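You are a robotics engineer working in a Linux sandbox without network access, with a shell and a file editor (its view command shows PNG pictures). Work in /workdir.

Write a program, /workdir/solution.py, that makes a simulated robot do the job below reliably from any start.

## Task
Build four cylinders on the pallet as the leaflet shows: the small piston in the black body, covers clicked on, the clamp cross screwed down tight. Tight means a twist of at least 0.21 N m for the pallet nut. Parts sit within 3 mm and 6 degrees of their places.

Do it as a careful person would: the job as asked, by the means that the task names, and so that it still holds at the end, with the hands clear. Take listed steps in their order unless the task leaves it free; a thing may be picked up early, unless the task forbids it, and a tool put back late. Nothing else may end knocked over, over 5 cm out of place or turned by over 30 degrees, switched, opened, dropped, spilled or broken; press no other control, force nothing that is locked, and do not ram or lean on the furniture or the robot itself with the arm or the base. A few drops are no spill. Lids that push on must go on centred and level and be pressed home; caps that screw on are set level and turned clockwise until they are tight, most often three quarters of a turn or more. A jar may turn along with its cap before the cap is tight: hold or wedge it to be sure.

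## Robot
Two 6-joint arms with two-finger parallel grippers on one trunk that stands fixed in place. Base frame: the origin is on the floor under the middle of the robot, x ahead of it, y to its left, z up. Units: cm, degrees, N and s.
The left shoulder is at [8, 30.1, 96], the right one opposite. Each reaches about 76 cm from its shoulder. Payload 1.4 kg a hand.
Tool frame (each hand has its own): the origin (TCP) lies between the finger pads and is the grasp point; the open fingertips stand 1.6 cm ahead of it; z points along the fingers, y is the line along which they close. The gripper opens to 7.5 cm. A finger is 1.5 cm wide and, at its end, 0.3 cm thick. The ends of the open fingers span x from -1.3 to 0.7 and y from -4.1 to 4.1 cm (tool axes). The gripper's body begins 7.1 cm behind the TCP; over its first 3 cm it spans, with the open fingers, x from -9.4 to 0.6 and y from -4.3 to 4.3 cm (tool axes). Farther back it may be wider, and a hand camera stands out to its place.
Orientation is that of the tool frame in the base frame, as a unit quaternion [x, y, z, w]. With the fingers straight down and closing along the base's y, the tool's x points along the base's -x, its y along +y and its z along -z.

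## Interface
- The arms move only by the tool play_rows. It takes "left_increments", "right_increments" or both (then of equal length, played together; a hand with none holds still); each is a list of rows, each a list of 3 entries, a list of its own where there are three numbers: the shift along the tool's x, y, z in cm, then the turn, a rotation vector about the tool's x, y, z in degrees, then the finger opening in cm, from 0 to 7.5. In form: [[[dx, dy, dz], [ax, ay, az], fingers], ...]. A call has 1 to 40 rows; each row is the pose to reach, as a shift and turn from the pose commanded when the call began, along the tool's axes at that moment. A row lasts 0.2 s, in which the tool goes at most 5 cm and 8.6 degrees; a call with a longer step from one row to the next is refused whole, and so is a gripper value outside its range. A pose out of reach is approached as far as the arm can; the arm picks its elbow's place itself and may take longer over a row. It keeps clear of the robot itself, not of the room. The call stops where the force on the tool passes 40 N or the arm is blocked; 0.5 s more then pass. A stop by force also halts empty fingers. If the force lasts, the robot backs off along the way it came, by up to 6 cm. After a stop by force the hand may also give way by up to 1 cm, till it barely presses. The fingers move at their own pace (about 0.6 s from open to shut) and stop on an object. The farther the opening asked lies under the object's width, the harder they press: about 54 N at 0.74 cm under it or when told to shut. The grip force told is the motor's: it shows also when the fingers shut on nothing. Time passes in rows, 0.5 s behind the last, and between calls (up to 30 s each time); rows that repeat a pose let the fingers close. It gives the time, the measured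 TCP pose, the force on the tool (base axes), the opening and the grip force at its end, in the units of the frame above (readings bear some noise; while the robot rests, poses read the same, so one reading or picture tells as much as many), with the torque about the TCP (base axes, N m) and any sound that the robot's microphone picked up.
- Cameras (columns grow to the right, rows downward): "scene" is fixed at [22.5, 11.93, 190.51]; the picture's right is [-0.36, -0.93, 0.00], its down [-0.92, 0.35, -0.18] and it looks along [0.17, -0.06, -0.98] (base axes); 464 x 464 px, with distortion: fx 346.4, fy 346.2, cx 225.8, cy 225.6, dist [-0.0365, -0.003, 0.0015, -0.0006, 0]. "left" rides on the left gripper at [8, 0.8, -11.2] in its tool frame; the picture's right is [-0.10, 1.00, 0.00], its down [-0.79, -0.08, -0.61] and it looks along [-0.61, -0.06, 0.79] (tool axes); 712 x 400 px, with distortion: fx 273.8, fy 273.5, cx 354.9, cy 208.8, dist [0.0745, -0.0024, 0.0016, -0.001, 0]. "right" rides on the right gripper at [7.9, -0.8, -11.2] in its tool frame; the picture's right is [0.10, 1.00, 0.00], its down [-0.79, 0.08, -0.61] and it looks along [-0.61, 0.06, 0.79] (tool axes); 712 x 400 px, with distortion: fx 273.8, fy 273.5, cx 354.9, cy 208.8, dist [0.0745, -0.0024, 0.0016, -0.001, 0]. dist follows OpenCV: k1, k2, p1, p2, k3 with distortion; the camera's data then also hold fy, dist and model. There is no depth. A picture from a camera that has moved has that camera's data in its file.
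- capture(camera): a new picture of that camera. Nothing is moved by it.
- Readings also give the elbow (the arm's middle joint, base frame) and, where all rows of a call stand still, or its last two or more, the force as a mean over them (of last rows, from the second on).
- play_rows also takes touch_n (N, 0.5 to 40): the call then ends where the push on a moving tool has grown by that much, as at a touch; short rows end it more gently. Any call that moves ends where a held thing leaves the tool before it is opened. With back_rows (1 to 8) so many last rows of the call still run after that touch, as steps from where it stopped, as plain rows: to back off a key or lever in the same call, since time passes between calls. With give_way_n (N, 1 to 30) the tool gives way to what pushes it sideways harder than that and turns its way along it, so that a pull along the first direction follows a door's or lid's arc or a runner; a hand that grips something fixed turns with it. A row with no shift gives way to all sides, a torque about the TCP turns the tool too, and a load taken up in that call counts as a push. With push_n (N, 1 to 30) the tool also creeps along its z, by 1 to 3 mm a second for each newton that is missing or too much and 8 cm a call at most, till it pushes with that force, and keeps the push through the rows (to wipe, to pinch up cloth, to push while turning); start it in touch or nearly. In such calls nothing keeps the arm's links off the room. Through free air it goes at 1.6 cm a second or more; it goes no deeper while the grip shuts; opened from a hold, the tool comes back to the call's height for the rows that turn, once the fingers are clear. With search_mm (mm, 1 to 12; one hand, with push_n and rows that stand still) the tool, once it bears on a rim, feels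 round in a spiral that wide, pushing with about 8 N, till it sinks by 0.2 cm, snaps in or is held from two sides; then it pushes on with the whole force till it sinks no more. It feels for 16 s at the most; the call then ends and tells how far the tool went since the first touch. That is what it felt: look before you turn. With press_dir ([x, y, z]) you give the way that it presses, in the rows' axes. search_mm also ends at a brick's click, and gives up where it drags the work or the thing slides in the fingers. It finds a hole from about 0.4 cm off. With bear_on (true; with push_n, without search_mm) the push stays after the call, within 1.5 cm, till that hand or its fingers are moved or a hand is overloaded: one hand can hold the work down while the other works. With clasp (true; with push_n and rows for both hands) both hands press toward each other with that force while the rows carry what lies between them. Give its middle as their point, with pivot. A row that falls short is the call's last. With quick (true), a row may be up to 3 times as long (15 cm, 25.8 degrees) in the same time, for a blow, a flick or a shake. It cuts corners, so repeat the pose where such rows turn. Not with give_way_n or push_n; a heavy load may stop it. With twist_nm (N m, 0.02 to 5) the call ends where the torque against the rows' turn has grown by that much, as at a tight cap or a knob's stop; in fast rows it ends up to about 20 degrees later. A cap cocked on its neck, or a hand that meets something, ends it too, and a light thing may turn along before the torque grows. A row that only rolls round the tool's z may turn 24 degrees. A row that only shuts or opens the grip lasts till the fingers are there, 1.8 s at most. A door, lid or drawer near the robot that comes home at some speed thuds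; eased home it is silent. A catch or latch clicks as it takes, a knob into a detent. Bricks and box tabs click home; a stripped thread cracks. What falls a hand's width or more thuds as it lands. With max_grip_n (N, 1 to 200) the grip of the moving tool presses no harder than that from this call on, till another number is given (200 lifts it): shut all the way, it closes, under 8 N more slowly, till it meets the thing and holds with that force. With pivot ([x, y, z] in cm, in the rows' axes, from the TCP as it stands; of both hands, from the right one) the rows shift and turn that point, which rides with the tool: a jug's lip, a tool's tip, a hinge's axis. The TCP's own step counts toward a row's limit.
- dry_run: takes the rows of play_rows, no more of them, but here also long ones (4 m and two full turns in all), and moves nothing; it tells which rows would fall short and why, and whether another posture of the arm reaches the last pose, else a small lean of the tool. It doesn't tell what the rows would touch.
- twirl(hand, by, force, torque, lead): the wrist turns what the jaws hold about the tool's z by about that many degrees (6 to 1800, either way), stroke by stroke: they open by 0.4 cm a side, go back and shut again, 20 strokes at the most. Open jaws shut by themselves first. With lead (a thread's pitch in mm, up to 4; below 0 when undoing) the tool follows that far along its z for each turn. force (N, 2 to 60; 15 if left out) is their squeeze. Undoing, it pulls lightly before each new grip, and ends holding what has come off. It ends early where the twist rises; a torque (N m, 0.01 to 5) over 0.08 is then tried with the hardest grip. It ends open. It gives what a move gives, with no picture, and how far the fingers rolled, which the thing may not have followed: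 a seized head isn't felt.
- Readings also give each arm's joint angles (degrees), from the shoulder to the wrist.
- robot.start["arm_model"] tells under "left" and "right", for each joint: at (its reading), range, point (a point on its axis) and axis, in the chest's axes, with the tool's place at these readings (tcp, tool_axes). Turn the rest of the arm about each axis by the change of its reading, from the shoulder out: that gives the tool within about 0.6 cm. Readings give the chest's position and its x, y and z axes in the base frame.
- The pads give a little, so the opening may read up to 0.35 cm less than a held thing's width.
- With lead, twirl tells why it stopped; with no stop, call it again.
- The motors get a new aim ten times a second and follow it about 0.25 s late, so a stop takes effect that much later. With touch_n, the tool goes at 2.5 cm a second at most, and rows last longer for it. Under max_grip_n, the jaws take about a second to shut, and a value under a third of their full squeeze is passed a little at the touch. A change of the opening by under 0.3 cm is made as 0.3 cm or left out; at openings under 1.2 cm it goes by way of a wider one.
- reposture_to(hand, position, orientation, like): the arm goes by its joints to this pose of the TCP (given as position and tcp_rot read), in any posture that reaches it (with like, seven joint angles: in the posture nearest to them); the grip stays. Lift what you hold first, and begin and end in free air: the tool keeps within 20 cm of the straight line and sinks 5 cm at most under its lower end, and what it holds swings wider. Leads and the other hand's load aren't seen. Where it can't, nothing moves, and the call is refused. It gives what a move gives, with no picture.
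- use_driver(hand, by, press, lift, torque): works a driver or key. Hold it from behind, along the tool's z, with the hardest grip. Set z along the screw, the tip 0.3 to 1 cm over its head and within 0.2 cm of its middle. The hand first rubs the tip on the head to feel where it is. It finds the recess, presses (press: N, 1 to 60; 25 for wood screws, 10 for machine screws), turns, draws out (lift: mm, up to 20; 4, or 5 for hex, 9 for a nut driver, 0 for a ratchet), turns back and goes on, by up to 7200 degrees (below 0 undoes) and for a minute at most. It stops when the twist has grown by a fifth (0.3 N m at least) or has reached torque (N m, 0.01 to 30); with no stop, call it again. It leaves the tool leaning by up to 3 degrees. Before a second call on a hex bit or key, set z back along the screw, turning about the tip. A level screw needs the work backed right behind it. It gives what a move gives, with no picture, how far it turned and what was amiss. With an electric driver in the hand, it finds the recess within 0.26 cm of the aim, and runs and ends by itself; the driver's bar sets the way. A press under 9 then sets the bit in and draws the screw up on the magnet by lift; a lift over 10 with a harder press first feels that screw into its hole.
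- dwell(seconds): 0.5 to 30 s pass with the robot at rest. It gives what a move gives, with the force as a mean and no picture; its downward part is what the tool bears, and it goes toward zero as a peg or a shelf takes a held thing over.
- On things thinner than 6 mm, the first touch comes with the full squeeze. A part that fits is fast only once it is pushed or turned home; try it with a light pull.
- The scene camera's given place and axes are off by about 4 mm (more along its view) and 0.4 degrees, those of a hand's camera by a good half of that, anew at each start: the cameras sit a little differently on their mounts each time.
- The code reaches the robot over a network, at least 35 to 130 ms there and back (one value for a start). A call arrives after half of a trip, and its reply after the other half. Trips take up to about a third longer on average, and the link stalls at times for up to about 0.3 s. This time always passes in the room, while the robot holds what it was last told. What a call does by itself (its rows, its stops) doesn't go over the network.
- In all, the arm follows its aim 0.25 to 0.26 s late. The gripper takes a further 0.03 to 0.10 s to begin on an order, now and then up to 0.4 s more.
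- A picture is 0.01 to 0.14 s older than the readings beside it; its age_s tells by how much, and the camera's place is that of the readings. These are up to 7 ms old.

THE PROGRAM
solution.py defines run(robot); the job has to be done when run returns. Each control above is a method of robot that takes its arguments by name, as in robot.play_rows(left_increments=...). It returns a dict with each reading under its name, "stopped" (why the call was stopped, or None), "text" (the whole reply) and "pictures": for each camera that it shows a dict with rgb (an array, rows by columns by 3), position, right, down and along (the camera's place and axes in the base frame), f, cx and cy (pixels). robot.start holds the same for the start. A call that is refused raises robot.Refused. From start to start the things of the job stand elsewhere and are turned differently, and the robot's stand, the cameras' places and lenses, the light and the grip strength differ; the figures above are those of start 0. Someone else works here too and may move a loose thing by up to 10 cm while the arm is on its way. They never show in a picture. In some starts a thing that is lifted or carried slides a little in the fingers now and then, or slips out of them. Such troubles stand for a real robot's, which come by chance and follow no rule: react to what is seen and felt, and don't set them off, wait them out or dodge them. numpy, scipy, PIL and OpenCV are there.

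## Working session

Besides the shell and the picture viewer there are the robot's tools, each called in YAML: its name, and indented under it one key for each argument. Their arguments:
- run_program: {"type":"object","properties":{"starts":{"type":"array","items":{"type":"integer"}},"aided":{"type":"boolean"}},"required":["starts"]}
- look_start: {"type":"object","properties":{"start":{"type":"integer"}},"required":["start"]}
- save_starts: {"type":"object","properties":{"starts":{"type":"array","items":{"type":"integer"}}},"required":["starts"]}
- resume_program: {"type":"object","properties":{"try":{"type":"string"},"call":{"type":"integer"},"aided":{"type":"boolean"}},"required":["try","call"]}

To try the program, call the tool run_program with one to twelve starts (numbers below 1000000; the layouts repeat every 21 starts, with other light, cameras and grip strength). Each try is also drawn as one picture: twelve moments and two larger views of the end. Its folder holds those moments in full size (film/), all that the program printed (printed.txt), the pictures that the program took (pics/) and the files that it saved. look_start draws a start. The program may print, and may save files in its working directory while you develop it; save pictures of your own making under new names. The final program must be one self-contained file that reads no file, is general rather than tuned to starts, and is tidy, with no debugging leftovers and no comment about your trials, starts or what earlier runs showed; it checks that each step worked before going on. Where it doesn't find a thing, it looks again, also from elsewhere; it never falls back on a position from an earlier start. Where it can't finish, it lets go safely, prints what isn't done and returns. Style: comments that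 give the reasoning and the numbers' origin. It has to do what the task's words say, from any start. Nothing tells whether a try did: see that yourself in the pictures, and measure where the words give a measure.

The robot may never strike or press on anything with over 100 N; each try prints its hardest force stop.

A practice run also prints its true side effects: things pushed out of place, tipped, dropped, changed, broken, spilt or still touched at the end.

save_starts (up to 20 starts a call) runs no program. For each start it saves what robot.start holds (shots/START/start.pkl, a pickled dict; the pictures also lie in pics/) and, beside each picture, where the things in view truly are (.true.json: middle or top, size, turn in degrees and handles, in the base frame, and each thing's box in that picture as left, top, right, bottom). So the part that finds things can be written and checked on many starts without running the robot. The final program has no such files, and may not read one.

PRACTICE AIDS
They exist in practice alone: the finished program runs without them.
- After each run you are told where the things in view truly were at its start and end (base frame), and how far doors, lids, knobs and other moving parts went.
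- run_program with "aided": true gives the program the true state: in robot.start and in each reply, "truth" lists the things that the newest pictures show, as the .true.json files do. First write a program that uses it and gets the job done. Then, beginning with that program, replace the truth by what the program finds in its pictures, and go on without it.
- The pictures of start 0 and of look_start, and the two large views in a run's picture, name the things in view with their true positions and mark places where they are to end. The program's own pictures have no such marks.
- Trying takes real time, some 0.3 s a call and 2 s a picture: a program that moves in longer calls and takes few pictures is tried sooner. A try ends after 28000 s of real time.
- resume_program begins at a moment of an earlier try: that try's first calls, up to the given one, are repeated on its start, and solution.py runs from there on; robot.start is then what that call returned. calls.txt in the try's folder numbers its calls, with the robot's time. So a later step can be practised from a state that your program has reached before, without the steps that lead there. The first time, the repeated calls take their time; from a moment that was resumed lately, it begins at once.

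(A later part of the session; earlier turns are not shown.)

```bash
cd /workdir; ls; wc -l src/*; cat build.sh; cat src/s80_job.py
```

```text
__pycache__
build.sh
dev.py
dev_tail.py
ex_base.py
old
pics
runs
shots
solution.py
src
start0
tmp
    8 src/s00_head.py
   66 src/s10_geom.py
  122 src/s20_shape.py
  138 src/s30_parts.py
  199 src/s40_fit.py
   58 src/s45_hand.py
   87 src/s50_kin.py
   87 src/s55_find.py
  271 src/s60_world.py
   65 src/s65_room.py
  171 src/s70_arm.py
  128 src/s75_plan.py
  396 src/s80_job.py
 1796 total
#!/bin/bash
# build.sh [extra file]: the development build; "final": without the harness
cd /workdir
if [ "$1" = final ]; then cat src/s*.py | grep -v '^ *note(' > solution.py; else cat src/s*.py $1 dev_tail.py > solution.py; fi
python -m py_compile solution.py && wc -l solution.py
# ---------------------------------------------------------------- the job


def note(*words):
    pass


class Seat:
    """Where a part belongs: over a point of another thing.  Heights are those of its underside in that thing's frame:
    at home, where it first meets something on the way down, and where the fingers let it go."""

    def __init__(self, kind, parent, spot, home, entry, release=None):
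        self.kind, self.parent, self.spot = kind, parent, spot
        self.home, self.entry, self.release = home, entry, home if release is None else release
        self.thing = None

    def at(self, height):
        return self.parent.at @ pose((*self.spot, height))


class Job:
    # Where each hand looks from: the bearing (outward) and distance from its arm's root, the height, the yaw off that
    # bearing and the tilt.  The first views show the base plate, and the postures differ enough to tell the errors.
    OUTLOOKS = ((-25, 47, 92, -25, 15), (-38, 41, 95, 0, 5), (-48, 32, 95, 25, -8), (-12, 27, 95, 0, -12),
                (22, 33, 95, 10, 0), (3, 45, 95, 0, 12))
    PARK = (25, 30, 97, 0, 0)

    def __init__(self, robot):
        self.world = World()
        self.arms = [Arm(robot, self.world, name) for name in ("left", "right")]
        self.planner = Planner(self.world, self.arms)
        self.parked = set()

    @staticmethod
    def outlook(arm, bearing, distance, height, yaw, tilt):
        place = root_of(arm.side) * [1, 1, 0] + turn(UP * arm.side * bearing)[:, 0] * distance + UP * height
        return pose(place, orient(arm.side * (bearing + yaw), tilt))

    def park(self, arm):
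        if arm not in self.parked:
            arm.travel(self.outlook(arm, *self.PARK), self.planner.room())
            self.parked.add(arm)

    def travel(self, arm, goal, opening=None):
        """Only one arm works at a time; the other waits at its own side."""
        self.park(self.arms[arm is self.arms[0]])
        self.parked.discard(arm)
        arm.travel(goal, self.planner.room(), opening)

    def survey(self):
        """Finds each camera's place on its hand, the base plate, the arms' errors and the parts."""
        world = self.world
        for arm in self.arms:
            pictures = []
            for outlook in self.OUTLOOKS:
                rows = line(arm.aim, self.outlook(arm, *outlook), 4.6)
                arm.play(rows + rows[-1:])
                pictures.append(arm.picture())
            arm.play(line(arm.aim, self.outlook(arm, *self.PARK), 4.6))
            self.parked.add(arm)
            arm.eye.mount, share = fit_mount([Picture(data) for data in pictures], arm.eye.given_mount, arm.width)
            note("mount", step_of(arm.eye.given_mount @ inv(arm.eye.mount)), share)
            for data in pictures:
                view = world.open_view(arm.eye, data)
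                if not world.all_of(BASE):
                    world.discover(view, [BASE])
                if world.all_of(BASE):
                    world.all_of(BASE)[0].placed = True
                    world.learn(view)
                    new = world.discover(view, KINDS[1:])
                    note("new", [(t.kind.name, t.at[:2, 3]) for t in new])
        note("counts", [(k.name, len(world.all_of(k))) for k in KINDS if len(world.all_of(k)) != k.count])

    def look(self, arm, scatter=None):
        """A picture from where the hand is.  What isn't where it was, or is still missing, is looked for in it."""
        view = arm.look(scatter)
        kinds = [kind for kind in KINDS if sum(not t.misses for t in self.world.all_of(kind)) < kind.count]
        if kinds:
            new = self.world.discover(view, kinds)
            note("looked for", [k.name for k in kinds], "new", [(t.kind.name, t.at[:2, 3]) for t in new])
        return view

    def look_at(self, place, yaw=0, scatter=None):
        """A picture of a place on the bench, taken from 15 cm before it by the nearer arm."""
        arm = min(self.arms, key=lambda arm: norm((place[:2] - root_of(arm.side)[:2])) - 6 * (arm not in self.parked))
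        out = place[:2] - root_of(arm.side)[:2]
        bearing = np.degrees(np.arctan2(out[1], out[0]))
        distance = np.clip(norm(out) - 8, 26, 58)
        # The camera, 8 cm behind and 11 cm above the tool, looks 38 degrees farther ahead than the fingers point.
        tilt = np.clip(np.degrees(np.arctan2(norm(out) - distance + 8, 25)) - 30 + np.clip(distance - 42, 0, 20), -15, 30)
        at = self.outlook(arm, arm.side * bearing, distance, 89, 0, tilt)
        spin = upright(*place[:2], 0, yaw) @ inv(upright(*place[:2], 0))
        self.travel(arm, arm.within_reach(spin @ at), 7.5)
        return self.look(arm, scatter)

    def free(self, kind):
        return [t for t in self.world.all_of(kind) if not t.placed]

    def find(self, kind):
        """Looks for a part where one was last seen, then all over the bench, and then again from other sides."""
        near = [place + by for place in self.world.gone.get(kind, [])[-2:] for by in ((0, 0), (-7, 7), (-7, -7), (8, 0))]
        bench = [(x, y) for y in (52, 32, 12, -8, -28, -48) for x in (30, 48, 66)]
        for yaw in (0, 35, -35):
            for place in near + bench:
                self.look_at(np.array(place, float), yaw)
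                if any(not t.misses for t in self.free(kind)):
                    return
        raise Trouble(f"no {kind.name} is to be seen")

    def choose(self, seat):
        """The free part of the right kind that is easiest to bring, and its first hop."""
        if all(t.misses for t in self.free(seat.kind)):
            for thing in self.free(seat.kind):
                self.world.gone.setdefault(seat.kind, []).append(thing.at[:2, 3])
            self.find(seat.kind)
        goal, rise = seat.at(seat.release), seat.entry - seat.release + HOVER
        for relay in (False, True):
            plans = [(thing, self.planner.plan(thing, goal, rise, relay)) for thing in self.free(seat.kind) if not thing.misses]
            plans = [(thing, hop) for thing, hop in plans if hop and (relay or hop.cost < HOP_COST + 2)]
            if plans:
                return min(plans, key=lambda plan: plan[1].cost)
        raise Trouble(f"no {seat.kind.name} is within reach")

    def take(self, thing, hop):
        """Takes the part up.  Returns False where it or its neighbours weren't where they had been seen."""
        arm, kind, eye = hop.arm, thing.kind, hop.arm.eye
        planned = thing.at

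        def grip():
            return grip_pose(kind, thing.at[:3, 3], hop.take)

        def as_planned():
            view = self.look(arm)
            gap = self.planner.room(axis=thing.at[:3, 3]).clearance(grip(), hand_points(arm.width, eye.mount))
            note("gap", gap, "miss", (arm.tool() - grip())[:3, 3])
            return view.shows(thing) and thing in self.world.things and gap > 0.1 and norm((thing.at - planned)[:2, 3]) < 1.5

        self.world.stir(thing, 0.1)
        self.travel(arm, arm.within_reach(moved(grip(), UP * max(4.5, kind.height - kind.finger_height + 1.5))), kind.width + TAKE_GAP)
        if not as_planned():
            return False
        if arm.go(moved(grip(), UP * 0.5), 1.2):
            raise Trouble(f"the hand met something over the {kind.name}")
        arm.settle(grip(), 0.08, 0.08)
        if not as_planned():
            return False
        arm.settle(grip(), 0.1, 0.1)
        arm.grip(0)
        if not -0.5 < arm.width - kind.width < 0.2:
            arm.grip(kind.width + TAKE_GAP)
            thing.misses += 1
            return False
        # The fingers centre the part between them.
        hold = inv(arm.tool()) @ thing.at
        axis_at_pads = carry(hold, UP * (kind.finger_height + 0.7))
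        note("taken", kind.name, "width", arm.width, "off", axis_at_pads)
        eye.load, eye.hold = thing, moved(hold, (0, -axis_at_pads[1], 0))
        eye.taken = eye.hold
        arm.go(moved(arm.tool(), UP * 1.2), 0.6, learn=0)
        self.look(arm)
        return True

    def insert(self, hop, seat):
        """Lowers the part in the fingers onto its seat."""
        arm, eye, kind = hop.arm, hop.arm.eye, seat.kind

        def aim(height, offset=(0, 0, 0)):
            at, yaw = seat.at(height), yaw_of(hop.goal)
            yaw += wrap(yaw_of(at) - yaw, kind.period) if kind.period else 0
            return upright(*at[:3, 3] + offset, yaw) @ inv(eye.hold)

        def height():
            return (arm.tool() @ eye.hold)[2, 3] - seat.parent.at[2, 3]

        self.travel(arm, arm.within_reach(aim(seat.entry + HOVER)))
        # One picture tells a place least well along its line of sight, so further tries go along that line first.
        ahead = unit((aim(0) @ eye.mount)[:3, 2] * [1, 1, 0])
        for along, across in ((0, 0), (0, 0), (1, 0), (-1, 0), (0, 1), (0, -1), (2, 0), (-2, 0)):
            offset = 0.18 * (along * ahead + across * np.cross(UP, ahead))
            self.line_up(arm, lambda above: aim(seat.entry + above, offset))
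            if self.lower(arm, seat, lambda h: aim(h, offset), height):
                return
            arm.go(arm.within_reach(aim(seat.entry + HOVER + 0.3, offset)), 0.8, learn=0)
        raise Trouble(f"the {kind.name} doesn't go in")

    def line_up(self, arm, aim):
        """Comes down in steps to just over the seat, each step making up for what the last one missed.  Friction holds
        the joints back by the same amount only while they keep their direction, so a miss at the end means a new run."""
        for last_run in (False, False, True):
            self.look(arm)
            arm.go(aim(1.35), 0.5)
            note("m1", (arm.tool() - aim(1.35))[:3, 3])
            arm.go(aim(0.9), 0.5)
            note("m2", (arm.tool() - aim(0.9))[:3, 3])
            self.look(arm)
            arm.go(aim(0.55), 0.5, 0.7)
            note("m3", (arm.tool() - aim(0.55))[:3, 3])
            arm.go(aim(0.22), 0.5, 0.6)
            miss = (arm.tool() - aim(0.22))[:3, 3]
            note("m4", miss)
            if norm(miss[:2]) < 0.12 or last_run:
                return
            arm.go(arm.within_reach(aim(HOVER + 0.3)), 0.8, learn=0)

    def lower(self, arm, seat, aim, height):
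        """Goes down to where the part is let go.  Returns False if it is held up on the way."""
        def reaches(goal, slack, pace):
            # A command 0.5 cm too low presses with about 5 N, which is enough to slide down a chamfer.
            for beyond in (0.05, 0.5):
                arm.go(aim(goal - beyond), pace, learn=0)
                note("down to", goal, (arm.tool() - aim(goal))[:3, 3])
                if height() < goal + slack:
                    return True
            return False

        first = seat.entry - 0.7
        if first > seat.release + 0.3 and not reaches(first, 0.3, 0.3):
            return False
        if seat.kind is COVER:
            return reaches(seat.release + 0.3, 0.3, 0.5) and self.click_on(arm, aim(seat.release))
        return reaches(seat.release, 0.2, 0.4)

    def click_on(self, arm, at):
        """Presses the cover straight down, harder and harder, till it snaps in."""
        rest = arm.aim
        for force in (14, 18, 22, 26, 30):
            stopped = arm.play(line(arm.aim, arm.trimmed(arm.pushing(arm.reading_for(at), force)), 0.7, 2.5))
            note("pressed", force, (arm.tool() - at)[:3, 3])
            snapped = "snap" in arm.text or "click" in arm.text
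            if snapped or stopped:
                break
        if not stopped:
            arm.play(line(arm.aim, rest, 1.5))
        return snapped

    def let_go(self, arm, place, for_good):
        """Opens the fingers from a part that stands at place."""
        eye, thing = arm.eye, arm.eye.load
        self.world.put(thing, pose(place, (arm.tool() @ eye.hold)[:3, :3]), 0.1)
        eye.load, thing.placed = None, for_good
        arm.grip(thing.kind.width + LEAVE_GAP)

    def stands(self, arm, thing, at):
        """Rises, and looks whether the thing stands at this pose within the leaflet's 0.3 cm and 6 degrees."""
        arm.go(arm.within_reach(moved(arm.tool(), UP * 3.5)), 0.9, learn=0)
        loose = {thing: np.array([0.05, 0.05, 0.3, 1.5, 1.5, 0.3])}
        view = self.look(arm, loose)
        if thing.kind is SPRING and thing.placed:
            # It sinks out of sight; what can be seen is that it doesn't hang on the rod any more.
            shares = [self.world.confirm(view, SPRING, moved(at, UP * up), [thing])[0] for up in (2.1, 2.8)]
            note("spring hangs", shares)
            return True
        for yaw in (30, -30):
            if view.shows(thing):
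                break
            view = self.look_at(at[:2, 3], yaw, loose)
        if not view.shows(thing) or thing not in view.poses:
            note("NOT SEEN", thing.kind.name)
            return True
        off = (view.poses[thing] - at)[:3, 3]
        note("stands", thing.kind.name, off, "lean %.1f" % lean_of(view.poses[thing]))
        return True

    def screw_down(self, arm, seat):
        """Turns the nut clockwise about the post, stroke by stroke, till it is tight."""
        eye, nut, pallet = arm.eye, arm.eye.load, seat.parent
        height, tilt = (arm.tool() @ eye.hold)[2, 3], 180 - lean_of(arm.tool())

        def place():
            return np.r_[seat.at(seat.release)[:2, 3], height]

        def yaw_now():
            return wrap(yaw_of(arm.tool()) + 180)

        def at(yaw, down=0.0):
            return grip_pose(NUT, place() - UP * down, orient(yaw, tilt))

        def arc(end, down=0.0, step=7.5):
            yaws = np.linspace(yaw_now(), end, int(abs(end - yaw_now()) / step) + 2)[1:]
            return [arm.trimmed(arm.reading_for(at(yaw, down))) for yaw in yaws]

        costs = grip_costs(arm, NUT, place() - UP * 0.8, self.planner.room(axis=place()), NUT.width + LEAVE_GAP, 0.8)
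        row = np.abs(TILTS - tilt).argmin()
        last = min(YAWS[np.isfinite(costs[row]) & (YAWS > yaw_now() - 100)].min(initial=180), yaw_now() - 10)
        # Later strokes take the cheapest tilt and 120 degrees of yaw, or less where the arm's reach leaves less.
        for count in (25, 21, 17, 13, 9, 5):
            sums = np.lib.stride_tricks.sliding_window_view(costs, count, axis=1).mean(-1)
            if sums.min() < 6:
                break
        row, column = np.unravel_index(sums.argmin(), sums.shape)
        note("strokes", TILTS[row], YAWS[column], YAWS[column + count - 1], "first", yaw_now(), last)
        idle, twists, turned = [], [], 0.0
        # The thread is 0.75 cm long at a pitch of 0.125 cm: six turns.
        while turned < 9 * 360:
            first = yaw_now()
            # The twist grows by 0.017 N m a degree once the nut bears, so the last bit is felt in small steps.
            if twists or arm.play(arc(last, 0.15), twist_nm=0.15):
                while yaw_now() > last + 3 and not (len(twists) > 1 and np.mean(twists[-2:]) > TIGHT):
                    arm.play([arm.trimmed(arm.reading_for(at(yaw_now() - 4 - 6 * max(twists[-1:] + [0]))))])
                    twists.append(arm.torque[2] - np.median(idle or [0.05]))
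                    note("twist", yaw_now(), twists[-1])
            else:
                idle.append(arm.torque[2])
            turned += first - yaw_now()
            tight = len(twists) > 1 and np.mean(twists[-2:]) > TIGHT
            if twists:
                arm.play([arm.reading])
                twists = twists if twists[-1] > 0.1 else []
            if eye.load:
                self.let_go(arm, place(), True)
            else:
                arm.grip(NUT.width + LEAVE_GAP)
            if tight:
                return
            tilt, last = TILTS[row], YAWS[column]
            arm.play(arc(YAWS[column + count - 1], step=8.2))
            view = self.look(arm, {nut: np.array([0.03, 0.03, 0.3, 1, 1, 0.1])})
            if nut in view.poses:
                height = view.poses[nut][2, 3]
                nut.at = pose(place())
            note("STROKE", "turned %.0f" % turned, "height %.2f" % (height - pallet.at[2, 3]), idle[-1:])
            arm.settle(at(YAWS[column + count - 1]), 0.12, 0.2, 2)
            arm.grip(0)
            if not -0.5 < arm.width - NUT.width < 0.2:
                raise Trouble("the fingers missed the nut")
        raise Trouble("the nut doesn't get tight")

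    def dropped(self, arm):
        thing = arm.eye.load
        thing.at = upright(*(arm.tool() @ arm.eye.hold)[:2, 3], TABLE_Z)
        arm.eye.load = None
        self.world.forget(thing)
        note("DROPPED", thing.kind.name, thing.at[:2, 3], arm.text.split("chest axes")[-1])
        self.look(arm)
        self.look_at(thing.at[:2, 3])

    def bring(self, seat):
        for _ in range(10):
            thing, hop = self.choose(seat)
            arm = hop.arm
            note("HOP", thing.kind.name, thing.at[:2, 3], arm.name, "cost %.1f" % hop.cost, "tilt %.0f" % (180 - lean_of(hop.take)), "yaws %.0f %.0f" % (yaw_of(hop.take) % 360 - 180, yaw_of(hop.leave) % 360 - 180), hop.goal[:3, 3], hop.last)
            place = seat if hop.last else Seat(seat.kind, Thing(None, hop.goal, None), (0, 0), 0, 0)
            try:
                if not self.take(thing, hop):
                    continue
                self.insert(hop, place)
                if hop.last and seat.kind is NUT:
                    self.screw_down(arm, seat)
                else:
                    self.let_go(arm, (seat.at(seat.home) if hop.last else arm.tool() @ arm.eye.hold)[:3, 3] * [1, 1, hop.last] + UP * TABLE_Z * (not hop.last), hop.last)
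            except Dropped:
                self.dropped(arm)
                continue
            if hop.last:
                self.world.stir(seat.parent, 0.03)
            if self.stands(arm, thing, place.at(place.home)) and hop.last:
                seat.thing = thing
                return
        raise Trouble(f"the {seat.kind.name} couldn't be taken")

    def fill(self, seats):
        """The far seats come first, so that the hand needn't reach over what it has just placed."""
        for seat in sorted(seats, key=lambda seat: -seat.at(0)[0, 3]):
            self.bring(seat)
        return [seat.thing for seat in seats]

    def build(self):
        middle, rod_top = (0, 0), BORE_FLOOR + LARGE_PISTON.height
        [pallet] = self.fill([Seat(PALLET, self.world.all_of(BASE)[0], middle, BASE_TOP, 2.51)])
        bodies = self.fill([Seat(BODIES[stuff], pallet, spot, DECK, 1.56) for spot, stuff in NESTS])
        self.fill([Seat(SMALL_PISTON if body.kind is BODIES[BLACK] else LARGE_PISTON, body, middle, BORE_FLOOR, 2.8) for body in bodies])
        self.fill([Seat(SPRING, body, middle, BORE_FLOOR + HEAD_TOP, rod_top, BODY_TOP) for body in bodies])
        self.fill([Seat(COVER, body, middle, BODY_TOP - PLUG, rod_top) for body in bodies])
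        self.fill([Seat(CROSS, pallet, middle, 4.9, POST_TOP)])
        self.fill([Seat(NUT, pallet, middle, 7.12, POST_TOP, 7.8)])

    def finish(self):
        try:
            self.build()
            print("done")
        except Trouble as trouble:
            print("not done:", trouble)
            note("TROUBLE", trouble)
        for arm in self.arms:
            if not arm.eye.load:
                self.park(arm)


HOVER = 1.9
TIGHT = 0.36


def run(robot):
    job = Job(robot)
    job.survey()
    job.finish()
```

```bash
cd /workdir; cat src/s00_head.py src/s10_geom.py src/s20_shape.py src/s30_parts.py
```

```text
import copy
import itertools

import cv2
import numpy as np
from scipy.linalg import block_diag
from scipy.spatial import ConvexHull
from scipy.spatial.transform import Rotation

# ---------------------------------------------------------------- poses
# A pose is a 4 x 4 matrix, in cm.  Angles are in degrees unless a name says otherwise.

UP = np.array([0.0, 0.0, 1.0])
inv = np.linalg.inv
norm = np.linalg.norm


def turn(vector):
    return cv2.Rodrigues(np.radians(np.array(vector, float)))[0]


def turn_of(matrix):
    return np.degrees(Rotation.from_matrix(matrix[:3, :3]).as_rotvec())


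def pose(place=(0, 0, 0), axes=np.eye(3)):
    out = np.eye(4)
    out[:3, :3], out[:3, 3] = axes, place
    return out


def step_pose(step):
    """The pose for six numbers: a shift and a rotation vector."""
    return pose(step[:3], turn(step[3:]))


def step_of(at):
    return np.r_[at[:3, 3], turn_of(at)]


def upright(x, y, z, yaw=0.0):
    return pose((x, y, z), turn([0, 0, yaw]))


def moved(at, by):
    return pose(at[:3, 3] + by, at[:3, :3])


def carry(at, points):
    return np.asarray(points, float) @ at[:3, :3].T + at[:3, 3]


def yaw_of(at):
    return np.degrees(np.arctan2(at[1, 0], at[0, 0]))


def wrap(angle, period=360.0):
    return (angle + period / 2) % period - period / 2


def unit(v):
    return v / np.maximum(norm(v, axis=-1, keepdims=True), 1e-12)


def lean_of(at):
    return np.degrees(np.arccos(np.clip(at[2, 2], -1, 1)))


def ring(radius, z, count, first=0.0, last=None):
    """Points on a level circle, or on its arc between two angles."""
    a = np.radians(np.linspace(first, first + 360, count, endpoint=False) if last is None else np.linspace(first, last, count))
    return np.c_[radius * np.cos(a), radius * np.sin(a), np.full(count, z)]


# ---------------------------------------------------------------- solids

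(VOID, WOOD, PLATE, WHITE, RED, BLACK, SILVER, BLUE, ORANGE, YELLOW, BRASS, STEEL, HOLE, COIL, FINGER) = range(15)
# Colours (R, G, B) as the hand cameras show them where the bench top is WOOD.
COLOUR = np.array([(90, 90, 95), (158, 128, 88), (62, 66, 74), (168, 165, 158), (135, 28, 38), (36, 35, 37),
                   (130, 128, 128), (45, 85, 150), (195, 70, 42), (175, 135, 30), (135, 90, 30), (120, 112, 108),
                   (45, 42, 40), (115, 108, 102), (42, 41, 40)], np.float32)


class Shape:
    """A solid made of turned profiles and convex blocks, in its own frame."""

    def __init__(self):
        self.lathes, self.blocks, self.lines = [], [], []

    def lathe(self, stuff, profile, at=(0.0, 0.0)):
        self.lathes.append((stuff, np.array(profile, float), np.array([at[0], at[1], 0.0])))
        return self

    def block(self, stuff, corners):
        self.blocks.append((stuff, np.unique(ConvexHull(corners).equations.round(6), axis=0)))
        return self

    def slab(self, stuff, outline, low, high):
        for z in (low, high):
            ring = np.c_[outline, np.full(len(outline), z)]
            self.lines += [(a, b) for a, b in zip(ring, np.roll(ring, 1, 0)) if norm(a - b) > 1]
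        return self.block(stuff, [(x, y, z) for x, y in outline for z in (low, high)])

    def edges(self, eye, gap):
        """Points along all rims and outlines as seen from eye, gap radians apart: place, direction, edge number."""
        found, lines = [], [(a, b, 1000 + i) for i, (a, b) in enumerate(self.lines)]
        for i, (_, profile, at) in enumerate(self.lathes):
            d = eye - at
            step = gap * norm(d - UP * profile[:, 1].mean())
            for j, (r, z) in enumerate(profile):
                if r > 0 and (j == 0 or (r, z) != tuple(profile[0])):
                    n = int(np.clip(2 * np.pi * r / step, 8, 90))
                    a = (np.arange(n) + 0.5) * 2 * np.pi / n
                    c, s = np.cos(a), np.sin(a)
                    found.append((np.c_[r * c, r * s, 0 * a + z] + at, np.c_[-s, c, 0 * a], np.full(n, 40 * i + j)))
            for j, ((r, z0), (r1, z1)) in enumerate(zip(profile[:-1], profile[1:])):
                if 0 < r == r1 < norm(d[:2]) and z1 - z0 > 0.25:
                    for side in (-1, 1):
                        a = np.arctan2(d[1], d[0]) + side * np.arccos(r / norm(d[:2]))
                        foot = at + (r + 0.002) * np.array([np.cos(a), np.sin(a), 0])
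                        lines.append((foot + UP * z0, foot + UP * z1, 40 * i + 20 + j))
        for a, b, number in lines:
            n = int(np.clip(norm(b - a) / (gap * norm(eye - (a + b) / 2)), 1, 70))
            share = (np.arange(n)[:, None] + 1) / (n + 1)
            found.append((a + share * (b - a), np.tile(unit(b - a), (n, 1)), np.full(n, number)))
        return [np.concatenate(column) for column in zip(*found)]

    def hit(self, eye, rays):
        """First hit of each ray: its distance (in ray lengths), the stuff and the surface's normal."""
        best = np.full(len(rays), np.inf)
        stuffs, normals = np.zeros(len(rays), int), np.zeros((len(rays), 3))

        def keep(index, t, stuff, normal):
            nearer = t < best[index]
            index = index[nearer]
            best[index], stuffs[index], normals[index] = t[nearer], stuff, normal[nearer]

        square = (rays ** 2).sum(1)
        with np.errstate(all="ignore"):
            for stuff, profile, at in self.lathes:
                o = eye - at
                low, high = profile[:, 1].min(), profile[:, 1].max()
                c = o - UP * (low + high) / 2
                index = np.flatnonzero(c @ c - (rays @ c) ** 2 / square
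                                       < profile[:, 0].max() ** 2 + (high - low) ** 2 / 4 + 1e-3)
                if not len(index):
                    continue
                d = rays[index]
                (r0, z0), (r1, z1) = profile[:-1].T, profile[1:].T
                flat = z0 == z1
                slope = np.where(flat, 0, (r1 - r0) / (z1 - z0))
                a, b, dz = r0 + slope * (o[2] - z0), slope * d[:, 2:], d[:, 2:]
                dd, od = (d[:, :2] ** 2).sum(1)[:, None], (d[:, :2] @ o[:2])[:, None]
                qa, qb = dd - b * b, od - a * b
                root = np.sqrt(qb * qb - qa * (o[:2] @ o[:2] - a * a))
                t = np.full(root.shape, np.inf)
                for sign in (-1, 1):
                    s = (-qb + sign * root) / qa
                    z = o[2] + s * dz
                    t = np.where((s > 0) & (s < t) & ((z - z0) * (z - z1) <= 0), s, t)
                s = (z0 - o[2]) / dz
                rr = o[:2] @ o[:2] + 2 * s * od + s * s * dd
                t = np.where(flat, np.where((s > 0) & ((rr - r0 * r0) * (rr - r1 * r1) <= 0), s, np.inf), t)
                j = t.argmin(1)
                t = t[np.arange(len(t)), j]
                out = unit(o[:2] + d[:, :2] * np.where(np.isfinite(t), t, 0)[:, None])
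                keep(index, t, stuff, unit(np.c_[out * (z1 - z0)[j, None], (r0 - r1)[j]]))
            for stuff, planes in self.blocks:
                along = rays @ planes[:, :3].T
                t = -(planes[:, :3] @ eye + planes[:, 3]) / along
                entry = np.where(along < 0, t, -np.inf)
                j = entry.argmax(1)
                enter = entry.max(1)
                index = np.flatnonzero((enter > 0) & (enter <= np.where(along >= 0, t, np.inf).min(1)))
                keep(index, enter[index], stuff, planes[j[index], :3])
        return best, stuffs, normals


def cast(things, rays):
    """First hit of camera rays on things, each a (shape, pose in the camera's frame): depth, stuff, normal, which."""
    depth, stuff = np.full(len(rays), 1e4), np.zeros(len(rays), int)
    normal, which = np.zeros((len(rays), 3)), np.full(len(rays), -1)
    for i, (shape, at) in enumerate(things):
        axes = at[:3, :3]
        t, s, n = shape.hit(-at[:3, 3] @ axes, rays @ axes)
        nearer = t < depth
        depth[nearer], stuff[nearer], normal[nearer], which[nearer] = t[nearer], s[nearer], n[nearer] @ axes.T, i
    return depth, stuff, normal, which


def rounded(half_x, half_y, radius):
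    return np.array([(sx * (half_x - radius) + radius * np.cos(a), sy * (half_y - radius) + radius * np.sin(a))
                     for k, (sx, sy) in enumerate(((1, 1), (-1, 1), (-1, -1), (1, -1)))
                     for a in np.radians(90 * k + np.array([0, 45, 90]))])


# ---------------------------------------------------------------- the parts
# Sizes are measured from hand-camera pictures.  Each part's frame has its origin in the middle of its underside.

TABLE_Z = 74.0
BASE_TOP = 1.0
DECK = 0.8
BODY_TOP = 3.18
BORE_FLOOR = 0.4
HEAD_TOP = 0.72
PLUG = 0.52
COVER_TOP = 1.39
HUB_TOP = 2.2
POST_TOP = 8.1
PINS = ((6.6, 0.0), (-6.6, 0.0))
# The pallet's x points to its large hole.  The leaflet wants each body in the ring of its own colour.
NESTS = (((3.4, 3.4), BLACK), ((3.4, -3.4), RED), ((-3.4, -3.4), SILVER), ((-3.4, 3.4), RED))
# The lowest edge of a standing part shows this far above the surface that it stands on.
FOOT = 0.03


class Kind:
    """One sort of part.

    columns: upright cylinders (x, y, radius, top) that contain it.
    grip: its width between the fingers, the height of the lowest finger corner over its underside, the squeeze.
    period: the turn that leaves it looking the same; 0 for a round part.
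    """

    def __init__(self, name, count, shape, columns, grip=(0, 0, 0), period=0):
        self.name, self.count, self.shape, self.period = name, count, shape, period
        self.columns = np.array(columns, float)
        self.width, self.finger_height, self.squeeze = grip
        self.radius = (norm(self.columns[:, :2], axis=1) + self.columns[:, 2]).max()
        self.height = self.columns[:, 3].max()
        self.probes, self.around = [], None

    def shows(self, around, *probes):
        """What tells it in a picture: points of bare wood round it, and groups of points with their colour."""
        self.around, self.probes = np.array(around, float), [(colour, np.array(at, float)) for colour, at in probes]
        return self


def plate_columns(half_x, half_y, top):
    """A rectangle, filled with columns that stand out of it by 0.3 cm at most."""
    return [(x, y, 1.3, top) for x in np.linspace(1 - half_x, half_x - 1, int(half_x) + 2)
            for y in np.linspace(1 - half_y, half_y - 1, int(half_y) + 2)]


def frame_points(half_x, half_y, z):
    return [(x * half_x, y * half_y, z) for x in (-1, -0.5, 0, 0.5, 1) for y in (-1, -0.4, 0.4, 1) if 1 in (abs(x), abs(y))]


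def near_side(radius):
    """Bench points round the foot of a round part, on the side of the camera (its +x)."""
    return ring(radius, 0, 9, -100, 100)


def make_base():
    shape = Shape().slab(PLATE, rounded(10.0, 7.2, 0.2), FOOT, BASE_TOP)
    for at, r in zip(PINS, (0.595, 0.395)):
        shape.lathe(STEEL, [(r, BASE_TOP), (r, 2.22), (r - 0.16, 2.51), (0, 2.51)], at)
    for x in (-9.2, 9.2):
        for y in (-6.4, 6.4):
            shape.lathe(STEEL, [(0.38, 1.21), (0, 1.21)], (x, y))
    columns = plate_columns(10.0, 7.2, 1.2) + [(x, y, 0.6, 2.5) for x, y in PINS]
    return Kind("base plate", 1, shape, columns, period=360).shows(
        frame_points(12.2, 9.2, 0), ("dark grey", frame_points(8.2, 5.6, 1) + frame_points(4, 3, 1)))


def make_pallet():
    shape = Shape().slab(WHITE, rounded(7.91, 6.2, 0.5), FOOT, DECK)
    for at, stuff in NESTS:
        shape.lathe(stuff, [(2.45, DECK), (2.45, 1.56), (2.18, 1.56), (2.06, 1.44), (2.06, DECK)], at)
    for at, r in zip(PINS, (0.645, 0.445)):
        shape.lathe(HOLE, [(r, DECK + 0.005), (0, DECK + 0.005)], at)
    shape.lathe(SILVER, [(0.8, DECK), (0.8, 4.95), (0.4, 4.95), (0.4, 7.8), (0.295, POST_TOP), (0, POST_TOP)])
    columns = (plate_columns(7.9, 6.2, DECK) + [(x, y, 2.45, 1.56) for (x, y), _ in NESTS]
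               + [(0, 0, 0.8, 4.95), (0, 0, 0.4, POST_TOP)])
    return Kind("pallet", 1, shape, columns, (1.6, 2.2, 200), 360).shows(
        frame_points(9.2, 7.5, 0), ("white", [(x, y, DECK) for (x, y), _ in NESTS] + [(0, 4.5, DECK), (0, -4.5, DECK)]),
        ("not wood", frame_points(7.0, 5.3, DECK)))


def make_body(name, count, stuff, colour):
    bore = 0.995 if stuff == BLACK else 1.295
    shape = Shape().lathe(stuff, [(0, FOOT), (1.98, FOOT), (1.98, BODY_TOP), (1.61, BODY_TOP), (1.61, 2.72),
                                  (bore + 0.19, 2.72), (bore, 2.53), (bore, BORE_FLOOR), (0, BORE_FLOOR)])
    # A polished wall mirrors the wood, so the silver body is told by its top alone.
    wall = ring(1.6, 0.5, 0 if stuff == SILVER else 6, -80, 80)
    return Kind(name, count, shape, [(0, 0, 2.0, 3.2)], (4.0, 1.1, 200)).shows(
        near_side(2.7), (colour, np.r_[ring(1.7, BODY_TOP, 10), ring(0.8, BODY_TOP, 3), wall]),
        ("not " + colour, np.r_[ring(2.7, BODY_TOP, 2, 90), ring(2.7, 2.0, 2, 90)]))


def make_piston(name, count, head, radius, rod, *probes):
    shape = Shape().lathe(head, [(0, FOOT), (radius, FOOT), (radius, HEAD_TOP), (0, HEAD_TOP)])
    shape.lathe(rod, [(0.495, HEAD_TOP), (0.495, 4.46), (0.365, 4.6), (0, 4.6)])
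    columns = [(0, 0, radius, HEAD_TOP), (0, 0, 0.5, 4.6)]
    return Kind(name, count, shape, columns, (1.0, 3.15, 200)).shows(near_side(radius + 0.6), *probes)


def make_cross():
    shape = Shape().lathe(ORANGE, [(0.46, FOOT), (1.29, FOOT), (1.29, HUB_TOP), (0.46, HUB_TOP), (0.46, FOOT)])
    columns, spots, gaps = [(0, 0, 1.3, HUB_TOP)], [], []
    for (x, y), _ in NESTS:
        shape.lathe(ORANGE, [(0.735, FOOT), (1.29, FOOT), (1.29, 0.6), (0.735, 0.6), (0.735, FOOT)], (x, y))
        out, across = unit(np.array([x, y])), unit(np.array([-y, x]))
        arm = [out * a + across * b for a, b in ((1, -0.585), (3.9, -0.585), (3.9, 0.585), (1, 0.585))]
        shape.slab(ORANGE, np.array(arm), FOOT, 0.6)
        columns += [(x, y, 1.3, 0.6)] + [(*(out * a), 0.7, 0.6) for a in (1.6, 2.4, 3.2)]
        spots += [(*(out * a + across * b), 0.4) for a, b in ((2.0, 0), (3.4, 0), (4.8, 1.0), (4.8, -1.0), (5.8, 0))]
        gaps += [(*(out * 6.9), 0), (*(out + across) * 2.9, 0)]
    return Kind("clamp cross", 1, shape, columns, (2.6, 0.8, 200), 90).shows(gaps, ("orange", spots))


BASE, PALLET, CROSS = make_base(), make_pallet(), make_cross()
BODIES = {RED: make_body("red body", 2, RED, "red"), BLACK: make_body("black body", 1, BLACK, "black"),
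          SILVER: make_body("silver body", 1, SILVER, "grey")}
LARGE_PISTON = make_piston("large piston", 3, BLACK, 1.245, STEEL, ("black", ring(0.9, 0.6, 9, -130, 130)),
                           ("not black", ring(1.6, 2.6, 2, 90)))
SMALL_PISTON = make_piston("small piston", 1, BRASS, 0.94, BRASS,
                           ("brass", np.r_[ring(0.6, 0.5, 4, -100, 100), np.outer((1.5, 2.2, 2.9, 3.6, 4.2), UP)]),
                           ("not brass", np.r_[ring(1.1, 2.8, 2, 90), ring(1.1, 3.6, 2, 90)]))
SPRING = Kind("spring", 4, Shape().lathe(COIL, [(0, FOOT), (0.8, FOOT), (0.8, 1.48), (0, 1.48)]),
              [(0, 0, 0.8, 1.6)], (1.6, 0.35, 200)).shows(
    np.r_[near_side(1.35), ring(1.35, 1.2, 2, 90), [(-1.4, 0, 1.6)]],
    ("not wood", np.r_[ring(0.6, 0.35, 4, -90, 90), ring(0.6, 0.8, 4, 45), ring(0.6, 1.3, 6)]))
COVER = Kind("cover", 4, Shape().lathe(BLUE, [(0.535, FOOT), (1.53, FOOT), (1.53, PLUG), (1.975, PLUG), (1.975, COVER_TOP),
                                              (0.535, COVER_TOP), (0.535, FOOT)]),
             [(0, 0, 2.0, 1.4)], (4.0, 0.62, 200)).shows(near_side(2.6), ("blue", np.r_[ring(1.65, 1.3, 10), ring(1.0, 1.4, 4)]))
NUT = Kind("nut", 1, Shape().lathe(YELLOW, [(0.43, FOOT), (0.98, FOOT), (0.98, 0.35), (0.745, 0.35), (0.745, 1.45), (1.57, 1.45),
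                                            (1.57, 2.6), (0.43, 2.6), (0.43, FOOT)]),
           [(0, 0, 1.6, 2.6)], (3.2, 1.0, 200)).shows(near_side(2.1), ("yellow", np.r_[ring(1.25, 2.5, 10), ring(1.3, 1.7, 3, -60, 60)]))
# Large and plain things come first, so that their pieces aren't taken for small ones.
KINDS = [BASE, PALLET, CROSS, COVER, *BODIES.values(), NUT, LARGE_PISTON, SMALL_PISTON, SPRING]
TABLE = Shape().block(WOOD, [(x, y, z) for x in (-200, 200) for y in (-200, 200) for z in (-3, 0)])
```

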